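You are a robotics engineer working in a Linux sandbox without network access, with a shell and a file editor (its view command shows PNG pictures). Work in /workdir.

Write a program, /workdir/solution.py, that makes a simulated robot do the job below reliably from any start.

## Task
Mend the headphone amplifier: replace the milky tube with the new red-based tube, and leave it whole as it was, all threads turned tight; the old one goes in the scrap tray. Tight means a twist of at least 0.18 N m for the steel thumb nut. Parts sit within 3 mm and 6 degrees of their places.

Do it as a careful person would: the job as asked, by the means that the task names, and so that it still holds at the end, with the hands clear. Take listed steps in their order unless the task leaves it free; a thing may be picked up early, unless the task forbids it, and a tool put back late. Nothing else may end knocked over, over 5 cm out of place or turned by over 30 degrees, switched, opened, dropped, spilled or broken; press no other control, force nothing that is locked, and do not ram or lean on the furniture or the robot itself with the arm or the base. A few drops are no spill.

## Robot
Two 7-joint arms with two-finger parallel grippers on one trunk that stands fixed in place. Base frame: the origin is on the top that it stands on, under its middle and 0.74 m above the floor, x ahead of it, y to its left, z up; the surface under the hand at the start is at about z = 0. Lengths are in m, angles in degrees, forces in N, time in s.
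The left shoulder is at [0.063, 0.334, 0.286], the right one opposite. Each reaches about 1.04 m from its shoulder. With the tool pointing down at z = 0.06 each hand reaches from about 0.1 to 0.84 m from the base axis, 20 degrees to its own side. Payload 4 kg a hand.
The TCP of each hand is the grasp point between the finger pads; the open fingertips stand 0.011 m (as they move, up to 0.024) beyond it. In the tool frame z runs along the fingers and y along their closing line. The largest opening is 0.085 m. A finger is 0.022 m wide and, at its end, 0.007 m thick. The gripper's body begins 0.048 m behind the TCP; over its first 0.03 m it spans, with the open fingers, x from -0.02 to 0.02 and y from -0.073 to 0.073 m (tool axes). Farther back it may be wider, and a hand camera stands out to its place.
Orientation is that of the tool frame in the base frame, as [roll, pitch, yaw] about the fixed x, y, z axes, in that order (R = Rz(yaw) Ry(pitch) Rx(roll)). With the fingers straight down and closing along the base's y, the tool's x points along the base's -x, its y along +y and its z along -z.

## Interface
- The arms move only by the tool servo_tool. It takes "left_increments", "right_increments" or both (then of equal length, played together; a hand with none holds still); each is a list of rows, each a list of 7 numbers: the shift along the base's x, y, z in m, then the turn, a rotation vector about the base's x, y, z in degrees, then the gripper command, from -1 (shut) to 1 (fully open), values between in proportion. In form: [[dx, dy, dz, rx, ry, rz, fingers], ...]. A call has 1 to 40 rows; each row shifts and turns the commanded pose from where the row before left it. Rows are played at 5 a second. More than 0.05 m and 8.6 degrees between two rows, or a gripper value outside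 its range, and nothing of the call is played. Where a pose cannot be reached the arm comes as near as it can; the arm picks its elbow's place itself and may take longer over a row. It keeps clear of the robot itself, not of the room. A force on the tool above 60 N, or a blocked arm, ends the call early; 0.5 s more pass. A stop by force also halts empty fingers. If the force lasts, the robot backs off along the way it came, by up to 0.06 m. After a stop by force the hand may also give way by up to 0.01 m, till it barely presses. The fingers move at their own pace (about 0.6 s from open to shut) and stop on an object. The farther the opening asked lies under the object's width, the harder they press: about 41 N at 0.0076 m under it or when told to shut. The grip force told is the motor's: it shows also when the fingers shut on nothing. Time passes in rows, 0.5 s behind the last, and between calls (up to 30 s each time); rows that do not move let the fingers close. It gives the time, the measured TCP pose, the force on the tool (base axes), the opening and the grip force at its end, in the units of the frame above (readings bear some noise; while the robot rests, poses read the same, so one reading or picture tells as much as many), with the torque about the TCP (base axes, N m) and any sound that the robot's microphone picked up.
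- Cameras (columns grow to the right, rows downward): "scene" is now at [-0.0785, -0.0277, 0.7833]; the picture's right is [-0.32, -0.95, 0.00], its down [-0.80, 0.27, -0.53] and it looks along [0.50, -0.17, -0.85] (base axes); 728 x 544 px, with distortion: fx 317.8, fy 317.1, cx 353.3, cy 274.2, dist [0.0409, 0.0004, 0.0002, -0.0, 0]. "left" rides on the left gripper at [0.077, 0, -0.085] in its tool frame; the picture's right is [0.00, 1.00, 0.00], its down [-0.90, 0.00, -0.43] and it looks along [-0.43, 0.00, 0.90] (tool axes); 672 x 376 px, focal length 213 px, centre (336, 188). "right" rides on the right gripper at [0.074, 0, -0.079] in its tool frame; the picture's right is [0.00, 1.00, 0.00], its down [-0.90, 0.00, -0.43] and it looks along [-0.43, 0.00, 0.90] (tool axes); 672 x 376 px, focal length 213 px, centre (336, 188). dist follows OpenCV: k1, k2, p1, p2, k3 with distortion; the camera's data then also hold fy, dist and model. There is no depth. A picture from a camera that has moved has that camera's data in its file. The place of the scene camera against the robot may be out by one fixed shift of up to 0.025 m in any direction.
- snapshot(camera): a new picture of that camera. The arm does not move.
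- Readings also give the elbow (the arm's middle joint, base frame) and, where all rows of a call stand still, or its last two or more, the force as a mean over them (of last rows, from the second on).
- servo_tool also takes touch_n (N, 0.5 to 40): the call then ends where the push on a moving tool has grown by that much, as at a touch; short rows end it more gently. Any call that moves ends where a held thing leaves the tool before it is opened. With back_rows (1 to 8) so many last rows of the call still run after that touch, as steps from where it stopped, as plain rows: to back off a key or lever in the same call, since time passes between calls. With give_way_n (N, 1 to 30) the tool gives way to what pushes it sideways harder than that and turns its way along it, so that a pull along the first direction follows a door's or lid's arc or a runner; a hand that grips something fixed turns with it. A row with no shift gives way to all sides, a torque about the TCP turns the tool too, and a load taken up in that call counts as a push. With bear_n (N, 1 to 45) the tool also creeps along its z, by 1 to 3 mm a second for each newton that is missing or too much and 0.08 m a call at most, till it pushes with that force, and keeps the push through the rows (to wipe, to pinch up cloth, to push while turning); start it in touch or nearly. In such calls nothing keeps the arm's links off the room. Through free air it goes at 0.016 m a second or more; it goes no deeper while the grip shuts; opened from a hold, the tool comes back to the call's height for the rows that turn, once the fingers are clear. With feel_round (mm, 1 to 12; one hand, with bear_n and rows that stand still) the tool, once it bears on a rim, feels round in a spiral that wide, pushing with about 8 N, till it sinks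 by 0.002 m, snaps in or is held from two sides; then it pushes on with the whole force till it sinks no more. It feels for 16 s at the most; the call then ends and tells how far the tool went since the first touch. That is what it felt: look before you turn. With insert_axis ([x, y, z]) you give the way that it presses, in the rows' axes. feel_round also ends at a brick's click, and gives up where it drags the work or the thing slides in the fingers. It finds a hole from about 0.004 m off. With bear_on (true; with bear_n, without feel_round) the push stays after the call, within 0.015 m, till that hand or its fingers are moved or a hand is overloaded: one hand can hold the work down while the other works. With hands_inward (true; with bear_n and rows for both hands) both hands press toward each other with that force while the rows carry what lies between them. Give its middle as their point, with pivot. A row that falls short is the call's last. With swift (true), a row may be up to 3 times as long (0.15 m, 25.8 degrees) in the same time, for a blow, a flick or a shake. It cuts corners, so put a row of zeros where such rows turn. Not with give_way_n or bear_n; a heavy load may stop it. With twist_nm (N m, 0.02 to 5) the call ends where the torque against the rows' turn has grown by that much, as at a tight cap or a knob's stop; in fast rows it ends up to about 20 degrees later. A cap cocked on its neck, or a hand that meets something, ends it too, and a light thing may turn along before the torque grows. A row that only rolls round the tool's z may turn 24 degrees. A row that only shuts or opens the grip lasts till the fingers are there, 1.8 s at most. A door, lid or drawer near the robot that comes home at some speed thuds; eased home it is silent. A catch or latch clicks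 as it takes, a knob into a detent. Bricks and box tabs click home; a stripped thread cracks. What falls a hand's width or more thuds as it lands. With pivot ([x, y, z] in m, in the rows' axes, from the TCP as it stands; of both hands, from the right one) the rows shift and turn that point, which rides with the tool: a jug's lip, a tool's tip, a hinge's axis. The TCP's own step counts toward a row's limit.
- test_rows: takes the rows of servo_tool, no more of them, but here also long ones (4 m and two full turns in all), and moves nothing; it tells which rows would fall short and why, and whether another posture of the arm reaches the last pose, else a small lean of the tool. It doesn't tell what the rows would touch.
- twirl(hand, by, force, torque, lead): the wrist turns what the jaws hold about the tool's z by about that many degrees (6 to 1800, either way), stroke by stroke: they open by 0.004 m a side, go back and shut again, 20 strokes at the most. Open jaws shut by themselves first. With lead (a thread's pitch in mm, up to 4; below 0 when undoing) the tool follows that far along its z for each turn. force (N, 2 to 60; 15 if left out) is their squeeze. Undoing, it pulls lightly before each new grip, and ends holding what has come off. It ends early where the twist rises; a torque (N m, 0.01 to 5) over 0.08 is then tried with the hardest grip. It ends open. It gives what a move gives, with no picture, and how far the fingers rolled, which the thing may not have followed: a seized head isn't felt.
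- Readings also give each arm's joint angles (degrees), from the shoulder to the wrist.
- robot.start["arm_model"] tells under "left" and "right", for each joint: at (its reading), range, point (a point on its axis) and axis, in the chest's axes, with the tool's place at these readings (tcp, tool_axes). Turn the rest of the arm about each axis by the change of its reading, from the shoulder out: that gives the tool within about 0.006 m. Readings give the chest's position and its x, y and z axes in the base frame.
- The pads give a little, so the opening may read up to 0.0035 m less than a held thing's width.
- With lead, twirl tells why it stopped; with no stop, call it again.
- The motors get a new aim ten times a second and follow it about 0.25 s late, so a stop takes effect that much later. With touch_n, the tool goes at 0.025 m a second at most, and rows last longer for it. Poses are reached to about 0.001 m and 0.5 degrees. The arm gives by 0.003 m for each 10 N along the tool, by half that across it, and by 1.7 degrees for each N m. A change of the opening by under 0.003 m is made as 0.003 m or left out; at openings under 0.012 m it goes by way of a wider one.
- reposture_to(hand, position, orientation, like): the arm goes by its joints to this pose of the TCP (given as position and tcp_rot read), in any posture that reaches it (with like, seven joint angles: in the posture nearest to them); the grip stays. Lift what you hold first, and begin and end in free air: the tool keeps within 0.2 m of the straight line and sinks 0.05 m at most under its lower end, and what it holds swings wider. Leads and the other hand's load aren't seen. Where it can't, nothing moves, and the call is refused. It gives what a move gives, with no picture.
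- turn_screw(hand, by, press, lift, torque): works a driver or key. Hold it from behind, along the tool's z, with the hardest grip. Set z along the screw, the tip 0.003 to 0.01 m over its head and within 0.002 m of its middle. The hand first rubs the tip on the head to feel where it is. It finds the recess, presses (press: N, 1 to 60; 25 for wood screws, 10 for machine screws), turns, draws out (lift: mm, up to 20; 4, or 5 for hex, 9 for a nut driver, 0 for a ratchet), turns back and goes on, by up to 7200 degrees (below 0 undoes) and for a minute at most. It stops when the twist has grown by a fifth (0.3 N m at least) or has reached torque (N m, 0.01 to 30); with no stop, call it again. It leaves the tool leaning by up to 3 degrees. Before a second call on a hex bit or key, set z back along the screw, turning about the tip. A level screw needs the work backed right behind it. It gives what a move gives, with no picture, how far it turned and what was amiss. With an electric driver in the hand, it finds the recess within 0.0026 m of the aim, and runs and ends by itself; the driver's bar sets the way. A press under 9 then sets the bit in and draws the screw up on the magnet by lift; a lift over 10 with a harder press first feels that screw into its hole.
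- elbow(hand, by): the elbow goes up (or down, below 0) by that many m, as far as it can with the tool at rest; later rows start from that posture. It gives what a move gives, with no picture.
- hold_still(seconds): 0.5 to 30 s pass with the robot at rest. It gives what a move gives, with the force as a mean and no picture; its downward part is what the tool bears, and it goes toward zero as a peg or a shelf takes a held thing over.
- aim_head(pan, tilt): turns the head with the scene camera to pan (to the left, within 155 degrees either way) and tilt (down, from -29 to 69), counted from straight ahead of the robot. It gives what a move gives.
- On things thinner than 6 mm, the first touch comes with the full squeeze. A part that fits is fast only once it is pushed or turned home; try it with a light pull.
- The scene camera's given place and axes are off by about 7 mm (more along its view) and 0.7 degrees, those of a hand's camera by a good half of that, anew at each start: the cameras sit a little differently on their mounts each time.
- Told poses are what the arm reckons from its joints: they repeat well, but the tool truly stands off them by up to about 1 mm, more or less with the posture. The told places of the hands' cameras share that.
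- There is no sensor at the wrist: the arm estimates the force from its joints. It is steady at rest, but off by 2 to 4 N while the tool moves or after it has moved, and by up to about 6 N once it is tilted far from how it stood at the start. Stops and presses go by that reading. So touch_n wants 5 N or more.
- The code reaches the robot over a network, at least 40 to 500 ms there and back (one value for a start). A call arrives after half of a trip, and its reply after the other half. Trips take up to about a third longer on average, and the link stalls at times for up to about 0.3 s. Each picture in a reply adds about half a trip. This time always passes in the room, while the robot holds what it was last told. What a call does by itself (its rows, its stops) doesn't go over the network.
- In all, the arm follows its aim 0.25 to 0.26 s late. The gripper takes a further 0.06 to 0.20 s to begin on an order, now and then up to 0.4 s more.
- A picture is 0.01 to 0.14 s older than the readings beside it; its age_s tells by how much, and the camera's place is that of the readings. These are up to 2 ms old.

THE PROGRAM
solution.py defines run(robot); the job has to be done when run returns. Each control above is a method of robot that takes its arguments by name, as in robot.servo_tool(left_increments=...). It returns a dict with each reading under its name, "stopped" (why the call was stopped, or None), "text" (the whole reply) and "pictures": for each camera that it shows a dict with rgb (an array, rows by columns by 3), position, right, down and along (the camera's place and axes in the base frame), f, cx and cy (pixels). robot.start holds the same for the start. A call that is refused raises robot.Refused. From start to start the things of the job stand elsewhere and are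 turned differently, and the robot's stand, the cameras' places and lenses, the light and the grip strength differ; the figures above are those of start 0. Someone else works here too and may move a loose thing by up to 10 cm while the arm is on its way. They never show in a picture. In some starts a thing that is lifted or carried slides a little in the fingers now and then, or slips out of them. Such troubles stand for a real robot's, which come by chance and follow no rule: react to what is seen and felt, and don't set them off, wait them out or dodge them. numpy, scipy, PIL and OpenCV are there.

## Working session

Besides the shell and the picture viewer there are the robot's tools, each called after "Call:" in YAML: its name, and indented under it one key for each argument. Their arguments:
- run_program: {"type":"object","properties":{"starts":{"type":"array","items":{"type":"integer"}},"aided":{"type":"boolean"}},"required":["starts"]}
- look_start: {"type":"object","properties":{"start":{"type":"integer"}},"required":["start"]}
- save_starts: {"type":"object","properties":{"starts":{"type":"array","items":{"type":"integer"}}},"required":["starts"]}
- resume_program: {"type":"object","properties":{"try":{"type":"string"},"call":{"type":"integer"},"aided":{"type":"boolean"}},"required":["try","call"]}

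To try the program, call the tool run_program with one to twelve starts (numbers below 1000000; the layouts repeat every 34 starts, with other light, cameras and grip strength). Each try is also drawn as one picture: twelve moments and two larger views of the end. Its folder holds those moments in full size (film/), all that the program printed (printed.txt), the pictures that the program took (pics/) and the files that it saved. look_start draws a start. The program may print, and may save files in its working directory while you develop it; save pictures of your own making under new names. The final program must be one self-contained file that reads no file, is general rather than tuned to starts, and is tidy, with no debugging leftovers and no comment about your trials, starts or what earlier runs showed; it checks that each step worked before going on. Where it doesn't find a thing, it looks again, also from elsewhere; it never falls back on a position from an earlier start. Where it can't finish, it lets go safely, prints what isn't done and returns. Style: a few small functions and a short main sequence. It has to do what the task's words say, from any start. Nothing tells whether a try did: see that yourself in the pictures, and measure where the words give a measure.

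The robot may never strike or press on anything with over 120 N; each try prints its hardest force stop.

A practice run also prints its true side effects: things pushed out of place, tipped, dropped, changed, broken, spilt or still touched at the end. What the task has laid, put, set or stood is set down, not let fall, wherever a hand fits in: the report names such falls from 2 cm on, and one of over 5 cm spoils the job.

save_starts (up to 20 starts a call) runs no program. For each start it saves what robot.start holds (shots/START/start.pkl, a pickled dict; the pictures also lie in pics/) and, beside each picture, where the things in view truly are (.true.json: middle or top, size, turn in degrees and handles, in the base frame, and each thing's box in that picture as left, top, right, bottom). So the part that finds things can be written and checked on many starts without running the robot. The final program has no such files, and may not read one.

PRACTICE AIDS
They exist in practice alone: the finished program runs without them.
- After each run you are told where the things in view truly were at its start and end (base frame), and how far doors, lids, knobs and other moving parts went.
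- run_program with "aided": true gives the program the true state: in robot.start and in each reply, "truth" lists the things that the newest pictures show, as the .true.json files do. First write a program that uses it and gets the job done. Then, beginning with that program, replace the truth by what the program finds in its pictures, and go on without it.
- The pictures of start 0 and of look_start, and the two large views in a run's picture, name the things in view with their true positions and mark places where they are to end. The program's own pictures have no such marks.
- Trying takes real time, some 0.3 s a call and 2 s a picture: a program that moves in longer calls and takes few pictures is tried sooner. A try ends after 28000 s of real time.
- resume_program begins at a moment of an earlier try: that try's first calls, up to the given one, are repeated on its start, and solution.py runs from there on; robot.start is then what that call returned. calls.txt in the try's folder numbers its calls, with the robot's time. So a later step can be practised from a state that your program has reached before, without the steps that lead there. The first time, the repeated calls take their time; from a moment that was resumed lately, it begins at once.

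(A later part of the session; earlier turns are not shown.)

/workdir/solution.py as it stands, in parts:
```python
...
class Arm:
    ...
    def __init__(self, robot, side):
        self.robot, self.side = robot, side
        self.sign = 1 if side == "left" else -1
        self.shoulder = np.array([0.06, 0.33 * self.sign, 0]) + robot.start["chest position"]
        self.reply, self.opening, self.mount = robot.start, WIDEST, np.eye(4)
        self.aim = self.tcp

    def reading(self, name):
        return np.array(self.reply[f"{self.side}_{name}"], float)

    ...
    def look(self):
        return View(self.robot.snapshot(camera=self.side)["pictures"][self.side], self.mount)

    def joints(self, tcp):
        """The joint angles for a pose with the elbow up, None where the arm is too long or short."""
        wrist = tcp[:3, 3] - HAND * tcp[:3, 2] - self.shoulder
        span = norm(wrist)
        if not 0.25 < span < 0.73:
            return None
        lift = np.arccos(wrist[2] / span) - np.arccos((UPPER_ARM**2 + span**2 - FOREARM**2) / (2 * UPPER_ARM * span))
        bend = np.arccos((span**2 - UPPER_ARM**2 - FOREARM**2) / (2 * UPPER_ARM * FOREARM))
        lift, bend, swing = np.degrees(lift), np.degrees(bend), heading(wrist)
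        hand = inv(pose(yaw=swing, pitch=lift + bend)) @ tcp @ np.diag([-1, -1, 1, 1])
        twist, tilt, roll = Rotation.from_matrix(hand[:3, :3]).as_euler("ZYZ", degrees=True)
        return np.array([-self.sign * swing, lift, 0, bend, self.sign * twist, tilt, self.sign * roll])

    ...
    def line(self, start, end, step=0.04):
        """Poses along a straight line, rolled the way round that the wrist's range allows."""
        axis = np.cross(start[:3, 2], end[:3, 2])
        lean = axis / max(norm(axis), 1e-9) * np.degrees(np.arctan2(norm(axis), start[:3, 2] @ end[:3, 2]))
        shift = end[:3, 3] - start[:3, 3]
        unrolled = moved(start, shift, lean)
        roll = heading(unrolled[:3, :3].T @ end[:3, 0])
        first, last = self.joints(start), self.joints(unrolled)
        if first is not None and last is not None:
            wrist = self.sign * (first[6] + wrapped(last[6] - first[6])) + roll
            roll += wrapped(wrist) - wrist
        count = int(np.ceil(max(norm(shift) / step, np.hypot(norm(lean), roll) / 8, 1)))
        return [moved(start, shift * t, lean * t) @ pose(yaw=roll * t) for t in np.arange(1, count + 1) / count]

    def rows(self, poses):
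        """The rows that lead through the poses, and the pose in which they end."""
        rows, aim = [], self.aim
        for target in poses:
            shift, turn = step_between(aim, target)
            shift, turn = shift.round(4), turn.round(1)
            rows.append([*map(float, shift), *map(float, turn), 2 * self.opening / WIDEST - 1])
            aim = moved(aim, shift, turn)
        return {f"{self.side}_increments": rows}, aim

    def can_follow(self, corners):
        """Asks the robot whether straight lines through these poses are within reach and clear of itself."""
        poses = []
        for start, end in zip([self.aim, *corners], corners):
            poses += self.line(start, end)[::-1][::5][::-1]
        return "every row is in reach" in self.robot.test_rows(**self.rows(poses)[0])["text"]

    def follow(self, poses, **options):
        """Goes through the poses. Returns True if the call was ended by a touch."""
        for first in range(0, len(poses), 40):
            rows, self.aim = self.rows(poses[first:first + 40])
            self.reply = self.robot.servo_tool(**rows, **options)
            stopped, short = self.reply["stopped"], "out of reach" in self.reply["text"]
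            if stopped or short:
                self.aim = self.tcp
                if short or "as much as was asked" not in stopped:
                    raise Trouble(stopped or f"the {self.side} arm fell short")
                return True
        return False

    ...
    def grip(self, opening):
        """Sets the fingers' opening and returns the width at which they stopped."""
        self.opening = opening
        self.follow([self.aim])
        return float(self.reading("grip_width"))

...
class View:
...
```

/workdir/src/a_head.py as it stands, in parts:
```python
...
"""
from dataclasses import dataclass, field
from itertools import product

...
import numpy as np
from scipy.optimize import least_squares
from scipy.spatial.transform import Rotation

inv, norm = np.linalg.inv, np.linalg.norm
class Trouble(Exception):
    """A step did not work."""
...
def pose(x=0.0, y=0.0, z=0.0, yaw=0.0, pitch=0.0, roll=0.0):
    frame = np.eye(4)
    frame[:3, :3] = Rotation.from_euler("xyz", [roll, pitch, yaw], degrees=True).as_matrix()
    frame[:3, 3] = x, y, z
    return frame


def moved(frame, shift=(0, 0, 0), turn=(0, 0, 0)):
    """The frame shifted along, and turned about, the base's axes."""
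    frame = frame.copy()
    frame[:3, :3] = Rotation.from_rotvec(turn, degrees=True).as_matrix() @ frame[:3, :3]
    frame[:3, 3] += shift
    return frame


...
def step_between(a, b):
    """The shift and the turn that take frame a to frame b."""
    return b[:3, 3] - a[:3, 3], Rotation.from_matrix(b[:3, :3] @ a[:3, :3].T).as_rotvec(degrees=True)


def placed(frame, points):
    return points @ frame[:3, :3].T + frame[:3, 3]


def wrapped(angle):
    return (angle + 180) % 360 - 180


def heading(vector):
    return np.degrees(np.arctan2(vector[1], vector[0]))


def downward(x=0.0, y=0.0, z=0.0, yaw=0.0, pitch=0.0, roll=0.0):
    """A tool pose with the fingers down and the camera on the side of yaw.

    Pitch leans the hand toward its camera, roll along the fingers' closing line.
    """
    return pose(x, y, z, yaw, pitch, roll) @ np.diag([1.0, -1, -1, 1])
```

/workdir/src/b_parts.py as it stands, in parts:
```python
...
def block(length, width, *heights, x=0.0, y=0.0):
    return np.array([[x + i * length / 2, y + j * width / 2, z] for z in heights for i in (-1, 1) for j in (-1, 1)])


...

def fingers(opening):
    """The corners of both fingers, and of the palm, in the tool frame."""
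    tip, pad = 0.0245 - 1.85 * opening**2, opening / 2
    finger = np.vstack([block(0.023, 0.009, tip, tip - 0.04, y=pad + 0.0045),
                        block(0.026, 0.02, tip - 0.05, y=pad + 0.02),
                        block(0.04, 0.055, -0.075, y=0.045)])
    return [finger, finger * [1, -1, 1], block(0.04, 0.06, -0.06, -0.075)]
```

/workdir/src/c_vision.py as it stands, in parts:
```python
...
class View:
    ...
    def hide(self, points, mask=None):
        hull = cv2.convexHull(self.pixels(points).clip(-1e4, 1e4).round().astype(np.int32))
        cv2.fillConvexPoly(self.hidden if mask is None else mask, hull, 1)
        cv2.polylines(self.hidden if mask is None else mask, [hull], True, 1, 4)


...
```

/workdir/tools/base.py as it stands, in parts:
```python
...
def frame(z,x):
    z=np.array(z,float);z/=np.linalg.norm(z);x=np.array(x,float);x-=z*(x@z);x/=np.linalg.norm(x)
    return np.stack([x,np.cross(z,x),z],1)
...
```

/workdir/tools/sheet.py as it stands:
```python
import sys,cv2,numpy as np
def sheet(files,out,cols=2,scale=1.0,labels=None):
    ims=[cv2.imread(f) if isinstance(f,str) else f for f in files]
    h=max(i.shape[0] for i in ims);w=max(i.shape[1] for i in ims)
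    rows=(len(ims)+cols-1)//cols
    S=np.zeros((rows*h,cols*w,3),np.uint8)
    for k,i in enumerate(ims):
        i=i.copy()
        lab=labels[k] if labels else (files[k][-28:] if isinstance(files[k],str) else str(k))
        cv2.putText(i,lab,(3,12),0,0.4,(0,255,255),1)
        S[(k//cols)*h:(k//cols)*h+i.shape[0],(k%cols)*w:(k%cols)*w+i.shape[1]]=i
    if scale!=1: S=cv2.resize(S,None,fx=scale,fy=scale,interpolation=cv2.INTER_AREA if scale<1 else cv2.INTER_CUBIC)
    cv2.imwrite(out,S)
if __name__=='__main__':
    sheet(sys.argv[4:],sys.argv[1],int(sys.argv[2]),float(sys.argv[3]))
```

```bash
cd /workdir && cut -c1-230 runs/019_start0/printed.txt | tail -32; echo; cut -c1-200 runs/020_start0/printed.txt | awk 'NR<16 || NR>48'; grep -E "^grip" runs/009_start0/printed.txt | cut -c1-220
```

```text
peck 0.6 1.2 [ 72.2   0.2 185.3] [ 72.3   0.7 181.4] [-2.5  2.3  8.1]
peck 0.6 1.8 [ 73.1   1.1 185.1] [ 72.4   1.  181.4] [-1.5  3.3  8.5]
peck 0.6 2.4 [ 72.4   2.3 185.5] [ 72.3   1.3 181.2] [-2.5  2.4  8. ]
peck 1.2 -0.6 [ 73.2  -0.6 184.8] [ 73.4  -1.4 183. ] [-2.7  1.9 11.7]
peck 1.2 0.0 [ 72.8  -0.6 184.9] [ 72.8   0.1 180.9] [-2.   0.3  7.8]
peck 1.2 0.6 [ 73.1  -0.  185.4] [ 72.8   0.2 180.8] [-1.9  1.5  9.7]
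peck 1.2 1.2 [ 73.3   0.6 184.3] [ 73.    0.3 180.7] [-1.1  1.9  7.8]
peck 1.2 1.8 [ 73.5   1.8 184.4] [ 72.9   1.2 180.6] [-2.2  1.9  8.2]
peck 1.2 2.4 [ 73.3   1.3 184.7] [ 72.8   1.8 180.7] [-0.9  2.5  8.4]
[0.072  0.0007 0.1819]
   mapped 386.0 [ 73.    2.1 184.9] F [-0.3  2.  -1.1] Tz -0.2 w 0.0248 q7 -30.8 [0.313, -0.079, 0.168] -150.0 1 [0.161, 0.176] []
   try 391.2 [ 71.5   0.2 182.7] F [-1.1  2.5 14.6] Tz -0.06 w 0.0248 q7 -30.5 [0.315, -0.078, 0.167] -150.0 1 [0.159, 0.174] []
   stroke 0 394.9 [ 71.6   4.5 182. ] F [-3.9 -0.9 12.3] Tz 0.05 w 0.0252 q7 73.4 [0.312, -0.081, 0.166] 31.0 5 [0.157, 0.175] []
   pull 396.1 [ 72.5   1.5 182. ] F [-1.8  0.6  0.1] Tz 0.06 w 0.0252 q7 73.6 [0.314, -0.079, 0.167] 31.0 5 [0.158, 0.175] []
   stroke 1 405.6 [ 73.2   2.2 178.3] F [-4.8  2.6  0.7] Tz -0.14 w 0.0248 q7 73.3 [0.314, -0.078, 0.164] -150.0 0 [0.156, 0.171] []
   stroke 2 414.9 [ 73.3   2.1 177.2] F [-6.6  2.5  0.7] Tz 0.07 w 0.0248 q7 72.9 [0.314, -0.078, 0.163] 30.0 0 [0.156, 0.171] []
   stroke 3 424.6 [ 73.1   1.7 176.7] F [-4.9  2.   0.4] Tz -0.04 w 0.0248 q7 72.8 [0.314, -0.078, 0.163] -151.0 0 [0.155, 0.17] []
   stroke 4 433.8 [ 72.8   1.6 175.6] F [-6.1  2.6  2.1] Tz 0.07 w 0.0248 q7 72.6 [0.314, -0.078, 0.162] 29.0 0 [0.155, 0.17] []
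   stroke 5 443.8 [ 72.5   1.2 175.1] F [-3.8  4.4  0.4] Tz 0.01 w 0.0248 q7 72.6 [0.314, -0.078, 0.162] -151.0 0 [0.154, 0.169] []
   stroke 6 453.3 [ 73.    2.  175.2] F [-4.3  4.   3.3] Tz -0.09 w 0.0248 q7 72.2 [0.314, -0.078, 0.161] 30.0 0 [0.154, 0.169] []
   stroke 7 461.2 [ 71.9   1.3 174.9] F [0.6 1.3 0.5] Tz -0.22 w 0.0248 q7 12.2 [0.314, -0.078, 0.161] -45.0 0 [0.154, 0.169] ['stopped in row 4 (left hand): the torque grew by the amount asked; the']
   more 462.4 [ 71.9   1.3 174.9] F [-0.4  1.3 -0.1] Tz -0.14 w 0.0248 q7 15.2 [0.314, -0.078, 0.161] -48.0 0 [0.154, 0.169] []
   more 463.6 [ 71.9   1.3 174.8] F [-0.3  1.8  0.8] Tz -0.12 w 0.0248 q7 18.7 [0.314, -0.078, 0.161] -52.0 0 [0.154, 0.169] []
   more 464.8 [ 71.9   1.5 174.8] F [-0.1  1.1  0.3] Tz -0.16 w 0.0248 q7 22.0 [0.314, -0.078, 0.161] -56.0 0 [0.154, 0.169] []
   more 466.0 [ 71.9   1.5 174.8] F [-0.8  0.8  1.1] Tz -0.1 w 0.0248 q7 25.5 [0.314, -0.078, 0.161] -60.0 0 [0.154, 0.169] []
   more 467.2 [ 72.    1.6 174.8] F [-0.2  1.1 -1.7] Tz -0.17 w 0.0248 q7 29.1 [0.314, -0.078, 0.161] -64.0 0 [0.154, 0.169] []
   more 468.4 [ 72.1   1.6 174.8] F [-0.2  1.1  0.4] Tz -0.06 w 0.0248 q7 32.4 [0.314, -0.078, 0.161] -68.0 0 [0.154, 0.169] []
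   more 469.6 [ 72.1   1.6 174.8] F [-0.9  1.4 -0.6] Tz -0.01 w 0.0248 q7 35.6 [0.314, -0.078, 0.161] -72.0 0 [0.154, 0.169] []
   more 470.8 [ 72.1   1.6 174.8] F [-0.5  1.1  0.6] Tz 0.02 w 0.0248 q7 39.1 [0.314, -0.078, 0.161] -76.0 0 [0.154, 0.169] []
   more 472.0 [ 72.1   1.7 174.8] F [-0.5  0.5 -0.1] Tz -0.05 w 0.0248 q7 42.5 [0.314, -0.078, 0.161] -80.0 0 [0.154, 0.169] []
   more 473.2 [ 72.1   1.7 174.8] F [-1.2  1.5 -0.5] Tz 0.0 w 0.0248 q7 46.2 [0.314, -0.078, 0.161] -84.0 0 [0.154, 0.169] []
   open 475.0 [ 72.2   1.8 174.7] F [-0.9  1.6 -0.7] Tz -0.08 w 0.04 q7 46.2 [0.314, -0.078, 0.161] -84.0 0 [0.154, 0.169] []

   start 484.8 [ 71.8   1.  177.4] ez -2.6 F [-0.2  0.9 -0.4] Tz -0.08 w 0.0256 32.6 q7 23.9 [0.314, -0.078, 0.16] 170.0 0 [0.153, 0.168] []
   stroke 0 488.0 [ 71.9  -0.1 177.1] ez -2.4 F [-4.2  3.9 -1.1] Tz 0.03 w 0.0256 31.7 q7 136.8 [0.315, -0.078, 0.16] -11.0 0 [0.152, 0.167] []
   open 489.4 [ 71.3   0.6 177.2] ez -2.3 F [-0.1  0.8 -0.3] Tz -0.03 w 0.0404 0.0 q7 137.0 [0.315, -0.078, 0.16] -11.0 0 [0.152, 0.167] []
   shut 493.9 [ 71.3   0.1 177.5] ez -2.0 F [-0.4  2.6  0.3] Tz 0.04 w 0.0256 31.9 q7 30.0 [0.315, -0.078, 0.16] -11.0 0 [0.152, 0.167] []
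   stroke 1 497.1 [ 72.1  -0.4 176.9] ez -2.1 F [-2.   5.3 -0.3] Tz -0.07 w 0.0256 31.7 q7 136.9 [0.315, -0.078, 0.159] 167.0 0 [0.152, 0.167] []
   open 499.4 [ 72.   -0.4 177. ] ez -2.0 F [-0.2  1.8  0.1] Tz -0.06 w 0.0404 0.0 q7 137.2 [0.315, -0.078, 0.159] 167.0 0 [0.152, 0.167] []
   shut 503.9 [ 71.6  -0.1 176.5] ez -2.5 F [-0.1  3.9  0.6] Tz -0.05 w 0.0256 31.7 q7 30.0 [0.315, -0.078, 0.159] 167.0 0 [0.152, 0.167] []
   stroke 2 507.1 [ 71.4  -0.6 176.1] ez -2.4 F [-4.8  2.8  0.7] Tz 0.09 w 0.0256 31.3 q7 137.3 [0.315, -0.078, 0.159] -15.0 0 [0.151, 0.166] []
   open 508.5 [ 71.1   0.4 176.1] ez -2.4 F [-0.6  0.1  0.4] Tz -0.01 w 0.0404 0.1 q7 136.9 [0.315, -0.078, 0.159] -15.0 0 [0.151, 0.166] []
   shut 513.1 [ 71.2  -0.5 176.1] ez -2.4 F [2.5 2.8 0.2] Tz 0.04 w 0.0252 31.8 q7 30.2 [0.315, -0.078, 0.159] -16.0 0 [0.151, 0.166] []
   stroke 3 516.4 [ 71.5  -0.8 175.9] ez -2.1 F [-0.5  4.7 -0.8] Tz 0.45 w 0.0256 31.7 q7 136.2 [0.316, -0.078, 0.158] 166.0 0 [0.151, 0.166] []
   open 517.9 [ 71.    0.3 175.8] ez -2.2 F [-1.5  1.3  0.9] Tz -0.01 w 0.0404 0.2 q7 136.9 [0.316, -0.078, 0.158] 165.0 0 [0.151, 0.166] []
   shut 522.2 [ 71.6  -0.4 175.6] ez -2.4 F [2.8 2.7 0.2] Tz -0.05 w 0.0256 31.6 q7 30.3 [0.315, -0.078, 0.158] 165.0 0 [0.151, 0.166] []
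   part 4 0 523.4 [ 71.9  -0.8 175. ] ez -3.0 F [0.7 2.1 0.8] Tz 0.21 w 0.026 33.0 q7 39.0 [0.315, -0.078, 0.158] 161.0 0 [0.151, 0.166] []
   part 4 1 524.7 [ 71.6  -0.4 175. ] ez -3.0 F [1.  4.1 1. ] Tz 0.04 w 0.026 33.3 q7 47.6 [0.315, -0.078, 0.158] 149.0 0 [0.151, 0.166] []
   part 6 7 576.2 [ 72.6   0.4 175.2] ez -2.8 F [-3.2  4.9  0.3] Tz 0.22 w 0.0256 33.0 q7 99.6 [0.315, -0.078, 0.158] 111.0 0 [0.151, 0.166] []
   part 6 8 577.4 [ 71.6  -0.3 175.3] ez -2.7 F [ 0.4  3.4 -0.4] Tz 0.07 w 0.0256 31.8 q7 108.2 [0.315, -0.078, 0.158] 111.0 0 [0.151, 0.166] []
   part 6 9 578.6 [ 72.6  -0.2 175.4] ez -2.6 F [-2.4  5.2 -0.1] Tz 0.3 w 0.0256 33.4 q7 116.4 [0.315, -0.078, 0.158] 111.0 0 [0.151, 0.166] []
   part 6 10 579.9 [ 71.4  -0.4 175.4] ez -2.6 F [0.5 3.7 0.4] Tz 0.07 w 0.0256 31.7 q7 126.8 [0.315, -0.078, 0.158] 111.0 0 [0.151, 0.166] []
   part 6 11 581.0 [ 71.7  -0.6 175.5] ez -2.5 F [1.6 2.9 1.4] Tz 0.2 w 0.0256 32.9 q7 136.4 [0.315, -0.078, 0.158] 111.0 0 [0.151, 0.166] []
   open 583.4 [ 71.5   0.2 175.2] ez -2.8 F [-0.7  1.2 -0.8] Tz 0.06 w 0.0404 0.1 q7 137.0 [0.315, -0.078, 0.158] 111.0 0 [0.151, 0.166] []
   shut 587.9 [ 71.9  -0.5 175.3] ez -2.7 F [ 0.8  3.  -0.1] Tz -0.02 w 0.026 32.8 q7 31.0 [0.315, -0.078, 0.158] 111.0 0 [0.151, 0.166] []
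   hard 0 590.5 [ 71.6  -0.4 174.9] ez -3.1 F [-0.3  3.  -0.8] Tz 0.18 w 0.026 40.5 q7 34.4 [0.315, -0.078, 0.158] 111.0 0 [0.151, 0.166] []
   hard 1 591.7 [ 71.3  -0.2 174.8] ez -3.2 F [2.9 2.  0.6] Tz 0.07 w 0.0256 40.3 q7 38.9 [0.315, -0.078, 0.158] 111.0 0 [0.151, 0.166] []
   hard 2 592.9 [ 71.7  -0.4 174.7] ez -3.3 F [2.1 4.3 0.8] Tz 0.01 w 0.0252 38.9 q7 43.1 [0.315, -0.078, 0.158] 111.0 0 [0.151, 0.166] []
   hard 3 594.3 [ 71.2   0.1 174.7] ez -3.3 F [ 2.9  0.9 -0.6] Tz 0.24 w 0.0252 38.0 q7 47.0 [0.315, -0.078, 0.158] 111.0 0 [0.151, 0.166] []
   hard 4 595.5 [ 71.7  -0.3 174.7] ez -3.3 F [2.4 2.  0.1] Tz 0.43 w 0.0256 39.0 q7 50.6 [0.315, -0.078, 0.158] 111.0 0 [0.151, 0.166] []
   hard 5 596.7 [ 71.2   0.4 174.7] ez -3.3 F [ 3.   0.6 -1.1] Tz 0.33 w 0.0256 40.1 q7 55.8 [0.315, -0.078, 0.158] 110.0 0 [0.151, 0.166] []
   hard 6 598.0 [ 71.5   0.1 174.7] ez -3.3 F [-0.2  3.  -1. ] Tz 0.27 w 0.026 40.1 q7 59.9 [0.315, -0.078, 0.158] 110.0 0 [0.151, 0.166] []
   hard 7 600.0 [ 71.2   0.6 174.6] ez -3.4 F [ 0.6  1.6 -0.6] Tz 0.18 w 0.0256 40.0 q7 64.4 [0.315, -0.078, 0.158] 110.0 0 [0.151, 0.166] []
   hard 8 601.9 [ 71.6  -0.1 175.1] ez -2.9 F [-0.5  4.   0.4] Tz -0.03 w 0.0256 39.1 q7 69.1 [0.315, -0.078, 0.158] 111.0 0 [0.151, 0.166] []
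   hard 9 603.1 [ 71.2   0.8 174.9] ez -3.1 F [0.1 2.5 0.1] Tz 0.19 w 0.0248 38.1 q7 72.7 [0.315, -0.078, 0.158] 111.0 0 [0.151, 0.166] []
   hard 10 604.4 [ 71.3   0.5 174.9] ez -3.1 F [-0.1  1.5 -0.8] Tz 0.42 w 0.0256 38.7 q7 77.4 [0.315, -0.078, 0.158] 110.0 0 [0.151, 0.166] []
   hard 11 605.6 [ 71.5   0.4 174.8] ez -3.2 F [-0.6  1.1  0. ] Tz 0.22 w 0.0256 40.0 q7 81.9 [0.315, -0.078, 0.158] 110.0 0 [0.151, 0.166] []
   open 607.9 [ 71.6   0.4 175.7] ez -2.3 F [-0.8  1.3 -0.3] Tz 0.0 w 0.0404 0.0 q7 82.3 [0.315, -0.078, 0.158] 110.0 0 [0.151, 0.166] []
grip t 323.6 p [0.3653, -0.1293, 0.1606] [-179.8, 0.2, -45.2] e [-0.2 -0.3 -0.9] F [0.2, 1.6, -0.3] T [-0.34, -0.05, -0.04] w 0.018 24.1 q7 0.7 
grip t 332.1 p [0.5564, -0.0092, 0.0242] [-179.8, 0.0, -45.1] e [0.  0.1 0. ] F [-1.3, 1.5, -0.4] T [-0.39, -0.32, -0.04] w 0.04 0.0 q7 24.7 
grip t 340.1 p [0.3658, -0.1287, 0.1299] [-179.9, 0.2, -45.1] e [ 0.3  0.3 -0.1] F [0.3, 0.9, -0.6] T [-0.25, 0.05, -0.07] w 0.038 19.7 q7 1.3 
grip t 351.3 p [0.5003, -0.0647, 0.0763] [-180.0, 0.1, -45.2] e [ 0.   0.  -0.1] F [-0.5, 1.2, -0.4] T [-0.19, -0.15, -0.02] w 0.0552 0.2 q7 16.4 
grip t 365.1 p [0.3649, -0.1294, 0.1217] [-179.9, 0.0, -44.9] e [-0.6 -0.4 -0.3] F [-2.3, 0.4, 0.5] T [-0.15, -0.27, 0.0] w 0.026 31.7 q7 1.7 
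grip t 385.8 p [0.4879, -0.2428, 0.1668] [179.8, -1.0, -44.8] e [0.1 0.1 0.3] F [-0.4, 1.2, 0.0] T [-0.35, -0.08, 0.07] w 0.0504 0.1 q7 -7.8 
```

```bash
cd /workdir && cp -r src /tmp/src_old && python3 - <<'E'
import re
s=open('src/a_head.py').read()
s=s.replace("from dataclasses import dataclass, field\n","from dataclasses import dataclass\n").replace("from scipy.optimize import least_squares\n","")
open('src/a_head.py','w').write(s)
s=open('src/b_parts.py').read()
s=s[:s.index('def fingers(')]+'''def fingertip(opening):
    return 0.0245 - 1.85 * opening**2


def fingers(opening):
    """The corners of both fingers, and of the palm, in the tool frame."""
    tip, pad = fingertip(opening), opening / 2
    finger = np.vstack([block(0.023, 0.009, tip, tip - 0.04, y=pad + 0.0045),
                        block(0.026, 0.02, tip - 0.05, y=pad + 0.02),
                        block(0.04, 0.055, -0.075, y=0.045)])
    return [finger, finger * [1, -1, 1], block(0.04, 0.06, -0.06, -0.075)]


def hand_balls(opening):
    """Balls (x, y, z, radius) that cover the hand and the wrist, in the tool frame."""
    tip, pad = fingertip(opening), opening / 2
    half = [(*corner, 0) for corner in block(0.022, 0.007, tip, tip - 0.015, y=pad + 0.0035)] + [
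        (0, pad + 0.01, tip - 0.033, 0.015), (0, pad + 0.018, tip - 0.051, 0.018), (0, 0.05, -0.075, 0.025),
        (0.08, 0, -0.09, 0.03), (-0.045, 0, -0.085, 0.02), (0.055, 0.045, -0.16, 0.035),
        (0, 0, -0.11, 0.045), (0, 0, -0.17, 0.06), (0, 0, -0.24, 0.06), (0, 0, -0.31, 0.06)]
    return np.vstack([half, np.multiply(half, [1, -1, 1, 1])])
'''
open('src/b_parts.py','w').write(s)
E
cat > src/d_arm.py <<'E'


# ---------------------------------------------------------------- arms

UPPER_ARM, FOREARM, HAND = 0.4208, 0.3144, 0.3095
WIDEST = 0.085


class Arm:
    """One arm, with its last readings, the opening it was told and its camera's correction."""

    def __init__(self, robot, side):
        self.robot, self.side = robot, side
        self.sign = 1 if side == "left" else -1
        self.shoulder = np.array([0.06, 0.33 * self.sign, 0]) + robot.start["chest position"]
        self.rest = downward(0.12, 0.66 * self.sign, 0.36, 80 * self.sign)
        self.reply, self.opening, self.mount = robot.start, WIDEST, np.eye(4)

    def reading(self, name):
        return np.array(self.reply[f"{self.side}_{name}"], float)

    @property
    def tcp(self):
        return pose(*self.reading("position"), *self.reading("tcp_rot")[::-1])

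    def look(self):
        self.reply = self.robot.snapshot(camera=self.side)
        view = View(self.reply["pictures"][self.side], self.mount)
        for corners in fingers(self.reading("grip_width")):
            view.hide(placed(self.tcp, corners))
        return view

    def facing(self, point):
        """The hand's yaw over this point at which the wrist is in the middle of its range."""
        return heading(point - self.shoulder)

    def joints(self, tcp):
        """The joint angles for a pose with the elbow up, None where the arm is too long or short."""
        wrist = tcp[:3, 3] - HAND * tcp[:3, 2] - self.shoulder
        span = norm(wrist)
        if not 0.25 < span < 0.73:
            return None
        lift = np.arccos(wrist[2] / span) - np.arccos((UPPER_ARM**2 + span**2 - FOREARM**2) / (2 * UPPER_ARM * span))
        bend = np.arccos((span**2 - UPPER_ARM**2 - FOREARM**2) / (2 * UPPER_ARM * FOREARM))
        lift, bend, swing = np.degrees(lift), np.degrees(bend), heading(wrist)
        hand = inv(pose(yaw=swing, pitch=lift + bend)) @ tcp @ np.diag([-1, -1, 1, 1])
        twist, tilt, roll = Rotation.from_matrix(hand[:3, :3]).as_euler("ZYZ", degrees=True)
        return np.array([-self.sign * swing, lift, 0, bend, self.sign * twist, tilt, self.sign * roll])

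    def reaches(self, tcp):
        joints = self.joints(tcp)
        return joints is not None and abs(joints[4]) < 120 and 15 < joints[5] < 114 and abs(joints[6]) < 160

    def line(self, start, end, step=0.04):
        """Poses along a straight line, rolled the way round that the wrist's range allows."""
        axis = np.cross(start[:3, 2], end[:3, 2])
        lean = axis / max(norm(axis), 1e-9) * np.degrees(np.arctan2(norm(axis), start[:3, 2] @ end[:3, 2]))
        shift = end[:3, 3] - start[:3, 3]
        unrolled = moved(start, shift, lean)
        roll = heading(unrolled[:3, :3].T @ end[:3, 0])
        first, last = self.joints(start), self.joints(unrolled)
        if first is not None and last is not None:
            wrist = self.sign * (first[6] + wrapped(last[6] - first[6])) + roll
            roll += wrapped(wrist) - wrist
        count = int(np.ceil(max(norm(shift) / step, np.hypot(norm(lean), roll) / 8, 1)))
        return [moved(start, shift * t, lean * t) @ pose(yaw=roll * t) for t in np.arange(1, count + 1) / count]

    def rows(self, poses):
        rows, aim = [], self.tcp
        for target in poses:
            shift, turn = step_between(aim, target)
            rows.append([*shift.round(4), *turn.round(1)])
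            aim = moved(aim, rows[-1][:3], rows[-1][3:])
        return rows

    def increments(self, rows):
        return {f"{self.side}_increments": [[*map(float, row), 2 * self.opening / WIDEST - 1] for row in rows]}

    def can_follow(self, corners):
        """Asks the robot whether straight lines through these poses are within reach and clear of itself."""
        poses = []
        for start, end in zip([self.tcp, *corners], corners):
            poses += self.line(start, end)[::-1][::6][::-1]
        return "every row is in reach" in self.robot.test_rows(**self.increments(self.rows(poses)))["text"]

    def play(self, rows, **options):
        """Plays the rows. Returns True if a touch ended them."""
        for first in range(0, len(rows), 40):
            self.reply = self.robot.servo_tool(**self.increments(rows[first:first + 40]), **options)
            stopped = self.reply["stopped"]
            if stopped and "as much as was asked" in stopped:
                return True
            if stopped or "out of reach" in self.reply["text"]:
                raise Trouble(stopped or f"the {self.side} arm fell short")
        return False

    def move(self, target, step=0.04, **options):
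        return self.play(self.rows(self.line(self.tcp, target, step)), **options)

    def settle(self, target):
        """Moves, and corrects what the arm's servo leaves over."""
        for _ in range(4):
            shift, turn = step_between(self.tcp, target)
            if norm(shift) < 0.0004 and norm(turn) < 0.4:
                break
            self.move(target, 0.02)

    def roll(self, angle, rise=0.0):
        count = int(np.ceil(abs(angle) / 22.5))
        self.play([[0, 0, round(rise / count, 4), 0, 0, angle / count]] * count)

    def grip(self, opening):
        """Sets the fingers' opening and returns the width at which they stopped."""
        self.opening = opening
        self.play([[0] * 6])
        return float(self.reading("grip_width"))

    def reposture(self, target):
        angles = Rotation.from_matrix(target[:3, :3]).as_euler("xyz", degrees=True).tolist()
        self.reply = self.robot.reposture_to(hand=self.side, position=target[:3, 3].tolist(),
                                             orientation=angles, like=self.joints(target).tolist())
E
grep -h -o "test_rows.*" -r runs/*/solution.py | sort | uniq -c; cut -c1-300 runs/010_start17/printed.txt | head -40; cut -c1-300 runs/011_start17/printed.txt | head -60
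```

```text
     12 test_rows(**self.rows(poses)[0])["text"]
      1 test_rows(**{arm.h+'_increments':rows})
      1 test_rows(**{arm.h+'_increments':rows})['text']
{'stopped': None, 'text': 'every row is in reach', 'every row is in reach': '', 'pictures': {}}
{'stopped': None, 'text': 'every row is in reach', 'every row is in reach': '', 'pictures': {}}
{'stopped': None, 'text': 'right hand would fall short: row 3 (row 3: joint 4 at its end (1 is at the shoulder); short by 0.112 m and 0.0 degrees; no clear posture reaches the last pose from here; it does with the tool turned by [-15.0, 0.0, 0.0] degrees about the base axes)', 'right hand would fall
{'stopped': None, 'text': 'right hand would fall short: row 2, 3 (row 2: joint 6, 7 at its end (1 is at the shoulder); short by 0.002 m and 112.0 degrees; another posture of the arm reaches the last pose)', 'right hand would fall short': 'row 2, 3 (row 2: joint 6, 7 at its end (1 is at the shoulder)
 t 1.6 p [0.3993, -0.2502, 0.3] [-179.9, -0.2, 180.0] e [-0.7 -0.2  0. ] F [-0.7, -0.5, 1.3] T [-0.16, -0.16, 0.08] w 0.0853 0.1 q7 129.5 
 t 6.0 p [0.4045, -0.0845, 0.4435] [-178.4, 59.8, 84.3] e [ 0.4  2.7 -1.1] F [0.7, -0.4, -0.2] T [0.07, 0.14, -0.04] w 0.0853 0.1 q7 175.2 
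 t 9.2 p [0.3994, -0.2499, 0.3] [179.8, 0.0, 89.8] e [-0.6  0.1  0. ] F [-1.6, -0.3, 1.3] T [-0.15, -0.29, 0.01] w 0.0853 0.0 q7 64.3 
 t 12.5 p [0.3996, -0.2501, 0.3004] [180.0, -0.1, -179.9] e [-0.4 -0.1  0.4] F [-1.4, 0.0, -0.7] T [-0.08, -0.3, 0.01] w 0.0853 0.1 q7 129.9 
time_s: 16.9
left_position: [0.4042, -0.0845, 0.4436]
left_tcp_rot: [-178.5, 59.6, 84.1]
left_ft_force: [0.8, -0.2, -0.3]
left_ft_torque: [0.03, 0.15, -0.03]
left_grip_width: 0.0853
left_finger_force: 0.0
left_joint angles: [5.1, 86.2, -153.8, 91.6, 85.9, 93.9, 175.2]
left_elbow: [0.48, 0.31, 0.317]
right_position: [0.05, -0.8001, 0.4001]
right_tcp_rot: [179.9, -0.2, 90.2]
right_ft_force: [0.7, 0.1, 0.5]
right_ft_torque: [-0.03, 0.01, 0.01]
right_grip_width: 0.0853
right_finger_force: 0.0
right_joint angles: [50.4, -39.5, 95.9, 63.2, 41.2, 107.0, 151.6]
right_elbow: [-0.0981, -0.5402, 0.6149]
chest position: [0.0001, -0.0001, 0.2858]
chest axes: [[1.0, -0.0001, 0.0], [0.0001, 1.0, 0.0], [0.0, 0.0, 1.0]]
head pan, tilt: [-24.9, 64.3]
 t 20.4 p [0.4, 0.0527, 0.3491] [179.4, -0.6, -178.7] e [-0.   2.7 -0.9] F [0.4, -1.5, -1.2] T [0.16, -0.03, 0.0] w 0.0853 0.0 q7 98.7 
 t 23.6 p [0.4006, 0.0021, 0.3486] [179.4, -0.5, -88.6] e [ 0.6  2.1 -1.4] F [0.2, 1.1, 0.5] T [-0.24, -0.02, 0.0] w 0.0853 0.1 q7 19.0 
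 t 26.6 p [0.3997, 0.0026, 0.3477] [179.3, -0.5, 1.3] e [-0.3  2.6 -2.3] F [1.4, -1.3, -0.7] T [0.12, 0.19, 0.01] w 0.0853 0.1 q7 -60.3 
 t 28.5 p [0.3334, 0.0028, 0.4023] [179.8, 35.3, 1.5] e [ 24.5   2.8 -19.7] F [1.2, -2.6, 0.2] T [0.11, 0.16, -0.05] w 0.0853 0.1 q7 -63.6 ['left hand out of reach, approached as far as the arm can: row 6 (row 6: joint 6 at its end (1 is at the shoulder); short by 0.013 m and 6.0 degrees)']
 t 29.6 p [0.323, -0.0187, 0.4021] [179.4, 34.7, -0.8] e [ 76.6 151.7   9.3] F [1.7, -0.5, 0.3] T [-0.14, 0.28, 0.14] w 0.0853 0.1 q7 -64.3 ['left hand out of reach, approached as far as the arm can: row 1 (row 1: joint 6 at its end (1 is at the shoulder); short by 0.015 m and 2.0 degrees)']
reposture_to t 15.1 p [0.0498, -0.7998, 0.4002] [179.9, -0.1, 90.0] e [0. 0. 0.] F [0.1, 0.5, 0.4] T [-0.11, -0.03, 0.02] w 0.0853 0.1 q7 -152.3 
[-54.9, 33.0, 74.6, 63.4, -32.8, 104.4, -152.3]
trunk front 180 (array([0.065, 0.   , 0.03 ]), "the arm would meet the robot's body")
trunk front 90 (array([0.105, 0.   , 0.03 ]), "the arm would meet the robot's body")
trunk front 0 (array([0.105, 0.   , 0.03 ]), "the arm would meet the robot's body")
trunk front 180 every row is in reach
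trunk front 90 (array([0.065, 0.   , 0.15 ]), "the arm would meet the robot's body")
trunk front 0 (array([0.075, 0.   , 0.15 ]), "the arm would meet the robot's body")
trunk front 180 every row is in reach
trunk front 90 every row is in reach
trunk front 0 every row is in reach
trunk side 180 (array([ 0.06, -0.07,  0.03]), "the arm would meet the robot's body")
trunk side 90 (array([ 0.06, -0.19,  0.03]), "the arm would meet the robot's body")
trunk side 0 (array([ 0.06, -0.07,  0.03]), "the arm would meet the robot's body")
base front 180 (array([ 0.17, -0.33,  0.03]), 'the arm would meet the other arm')
base front 90 (array([ 0.19, -0.33,  0.03]), "the arm would meet the robot's body")
base front 180 (array([ 0.17, -0.33,  0.15]), 'the arm would meet the other arm')
base front 90 (array([ 0.19, -0.33,  0.15]), "the arm would meet the robot's body")
base front 180 (array([ 0.26, -0.33,  0.25]), 'joint 4 at its end (1 is at the shoulder')
base front 90 (array([ 0.26, -0.33,  0.25]), 'joint 4 at its end (1 is at the shoulder')
base side 180 (array([ 0.08, -0.21,  0.03]), "the arm would meet the robot's body")
base side 90 (array([ 0.08 , -0.185,  0.03 ]), "the arm would meet the robot's body")
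base side 180 (array([ 0.08, -0.21,  0.15]), "the arm would meet the robot's body")
base side 90 (array([ 0.08, -0.18,  0.15]), 'the arm would meet the other arm')
base side 180 (array([ 0.08, -0.2 ,  0.25]), 'the arm would meet the other arm')
base side 90 (array([ 0.08, -0.2 ,  0.25]), 'the arm would meet the other arm')
```

```bash
cd /workdir && ls runs/021_start14/pics runs/021_start2/pics; sed -n '/^def run/,$p' runs/011_start17/solution.py; python3 tools/sheet.py view/a.png 2 1.0 runs/021_start14/film/$(ls runs/021_start14/film | tail -1) runs/021_start2/film/$(ls runs/021_start2/film | tail -1) $(ls runs/021_start14/pics/*scene.png | tail -1) $(ls runs/021_start2/pics/*scene.png | tail -1)
```

```text
runs/021_start14/pics:
000_left.json
000_left.png
000_right.json
000_right.png
000_scene.json
000_scene.png
006_scene.json
006_scene.png
007_left.json
007_left.png
008_right.json
008_right.png
012_left.json
012_left.png
015_left.json
015_left.png
019_left.json
019_left.png
022_left.json
022_left.png
032_right.json
032_right.png

runs/021_start2/pics:
000_left.json
000_left.png
000_right.json
000_right.png
000_scene.json
000_scene.png
006_scene.json
006_scene.png
007_left.json
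007_left.png
008_right.json
008_right.png
012_right.json
012_right.png
015_right.json
015_right.png
019_right.json
019_right.png
022_right.json
022_right.png
026_right.json
026_right.png
029_right.json
029_right.png
033_right.json
033_right.png
036_right.json
036_right.png
040_right.json
040_right.png
044_right.json
044_right.png
def run(robot):
    a=Arm(robot,'left'); b=Arm(robot,'right')
    b.call('reposture_to',position=[0.05,-0.8,0.4],orientation=[180,0,90],like=[90,30,0,60,0,90,0])
    print(b.r['right_joint angles'])
    def test(arm,poses):
        rows=[];p,R=arm.cp,arm.cR
        for q,S in poses:
            rows.append([float(x) for x in (*(np.array(q)-p),*np.degrees(Rot.from_matrix(S@R.T).as_rotvec()),0)]);p,R=np.array(q),S
        return robot.test_rows(**{arm.h+'_increments':rows})['text']
    def probe(tag,start,end,yaw):
        start=np.array(start);end=np.array(end);n=int(round(np.linalg.norm(end-start)/0.005))
        t=test(a,[([0.3,0,0.25],down(yaw/2)),(start,down(yaw))]+[(start+(end-start)*(k+1)/n,down(yaw)) for k in range(n)])
        m=re.search(r'\(row (\d+): ([^;]*)',t)
        print(tag,yaw,(start+(end-start)*(int(m[1])-2)/n,m[2][:40]) if m else t)
    for z in (0.03,0.15,0.3):
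        for yaw in (180,90,0):
            probe('trunk front',[0.22,0,z],[0.04,0,z],yaw)
    for yaw in (180,90,0):
        probe('trunk side',[0.06,-0.19,0.03],[0.06,-0.02,0.03],yaw)
    for z in (0.03,0.15,0.25):
        for yaw in (180,90):
            probe('base front',[0.26,-0.33,z],[0.08,-0.33,z],yaw)
    for z in (0.03,0.15,0.25):
        for yaw in (180,90):
            probe('base side',[0.08,-0.13,z],[0.08,-0.31,z],yaw)
```

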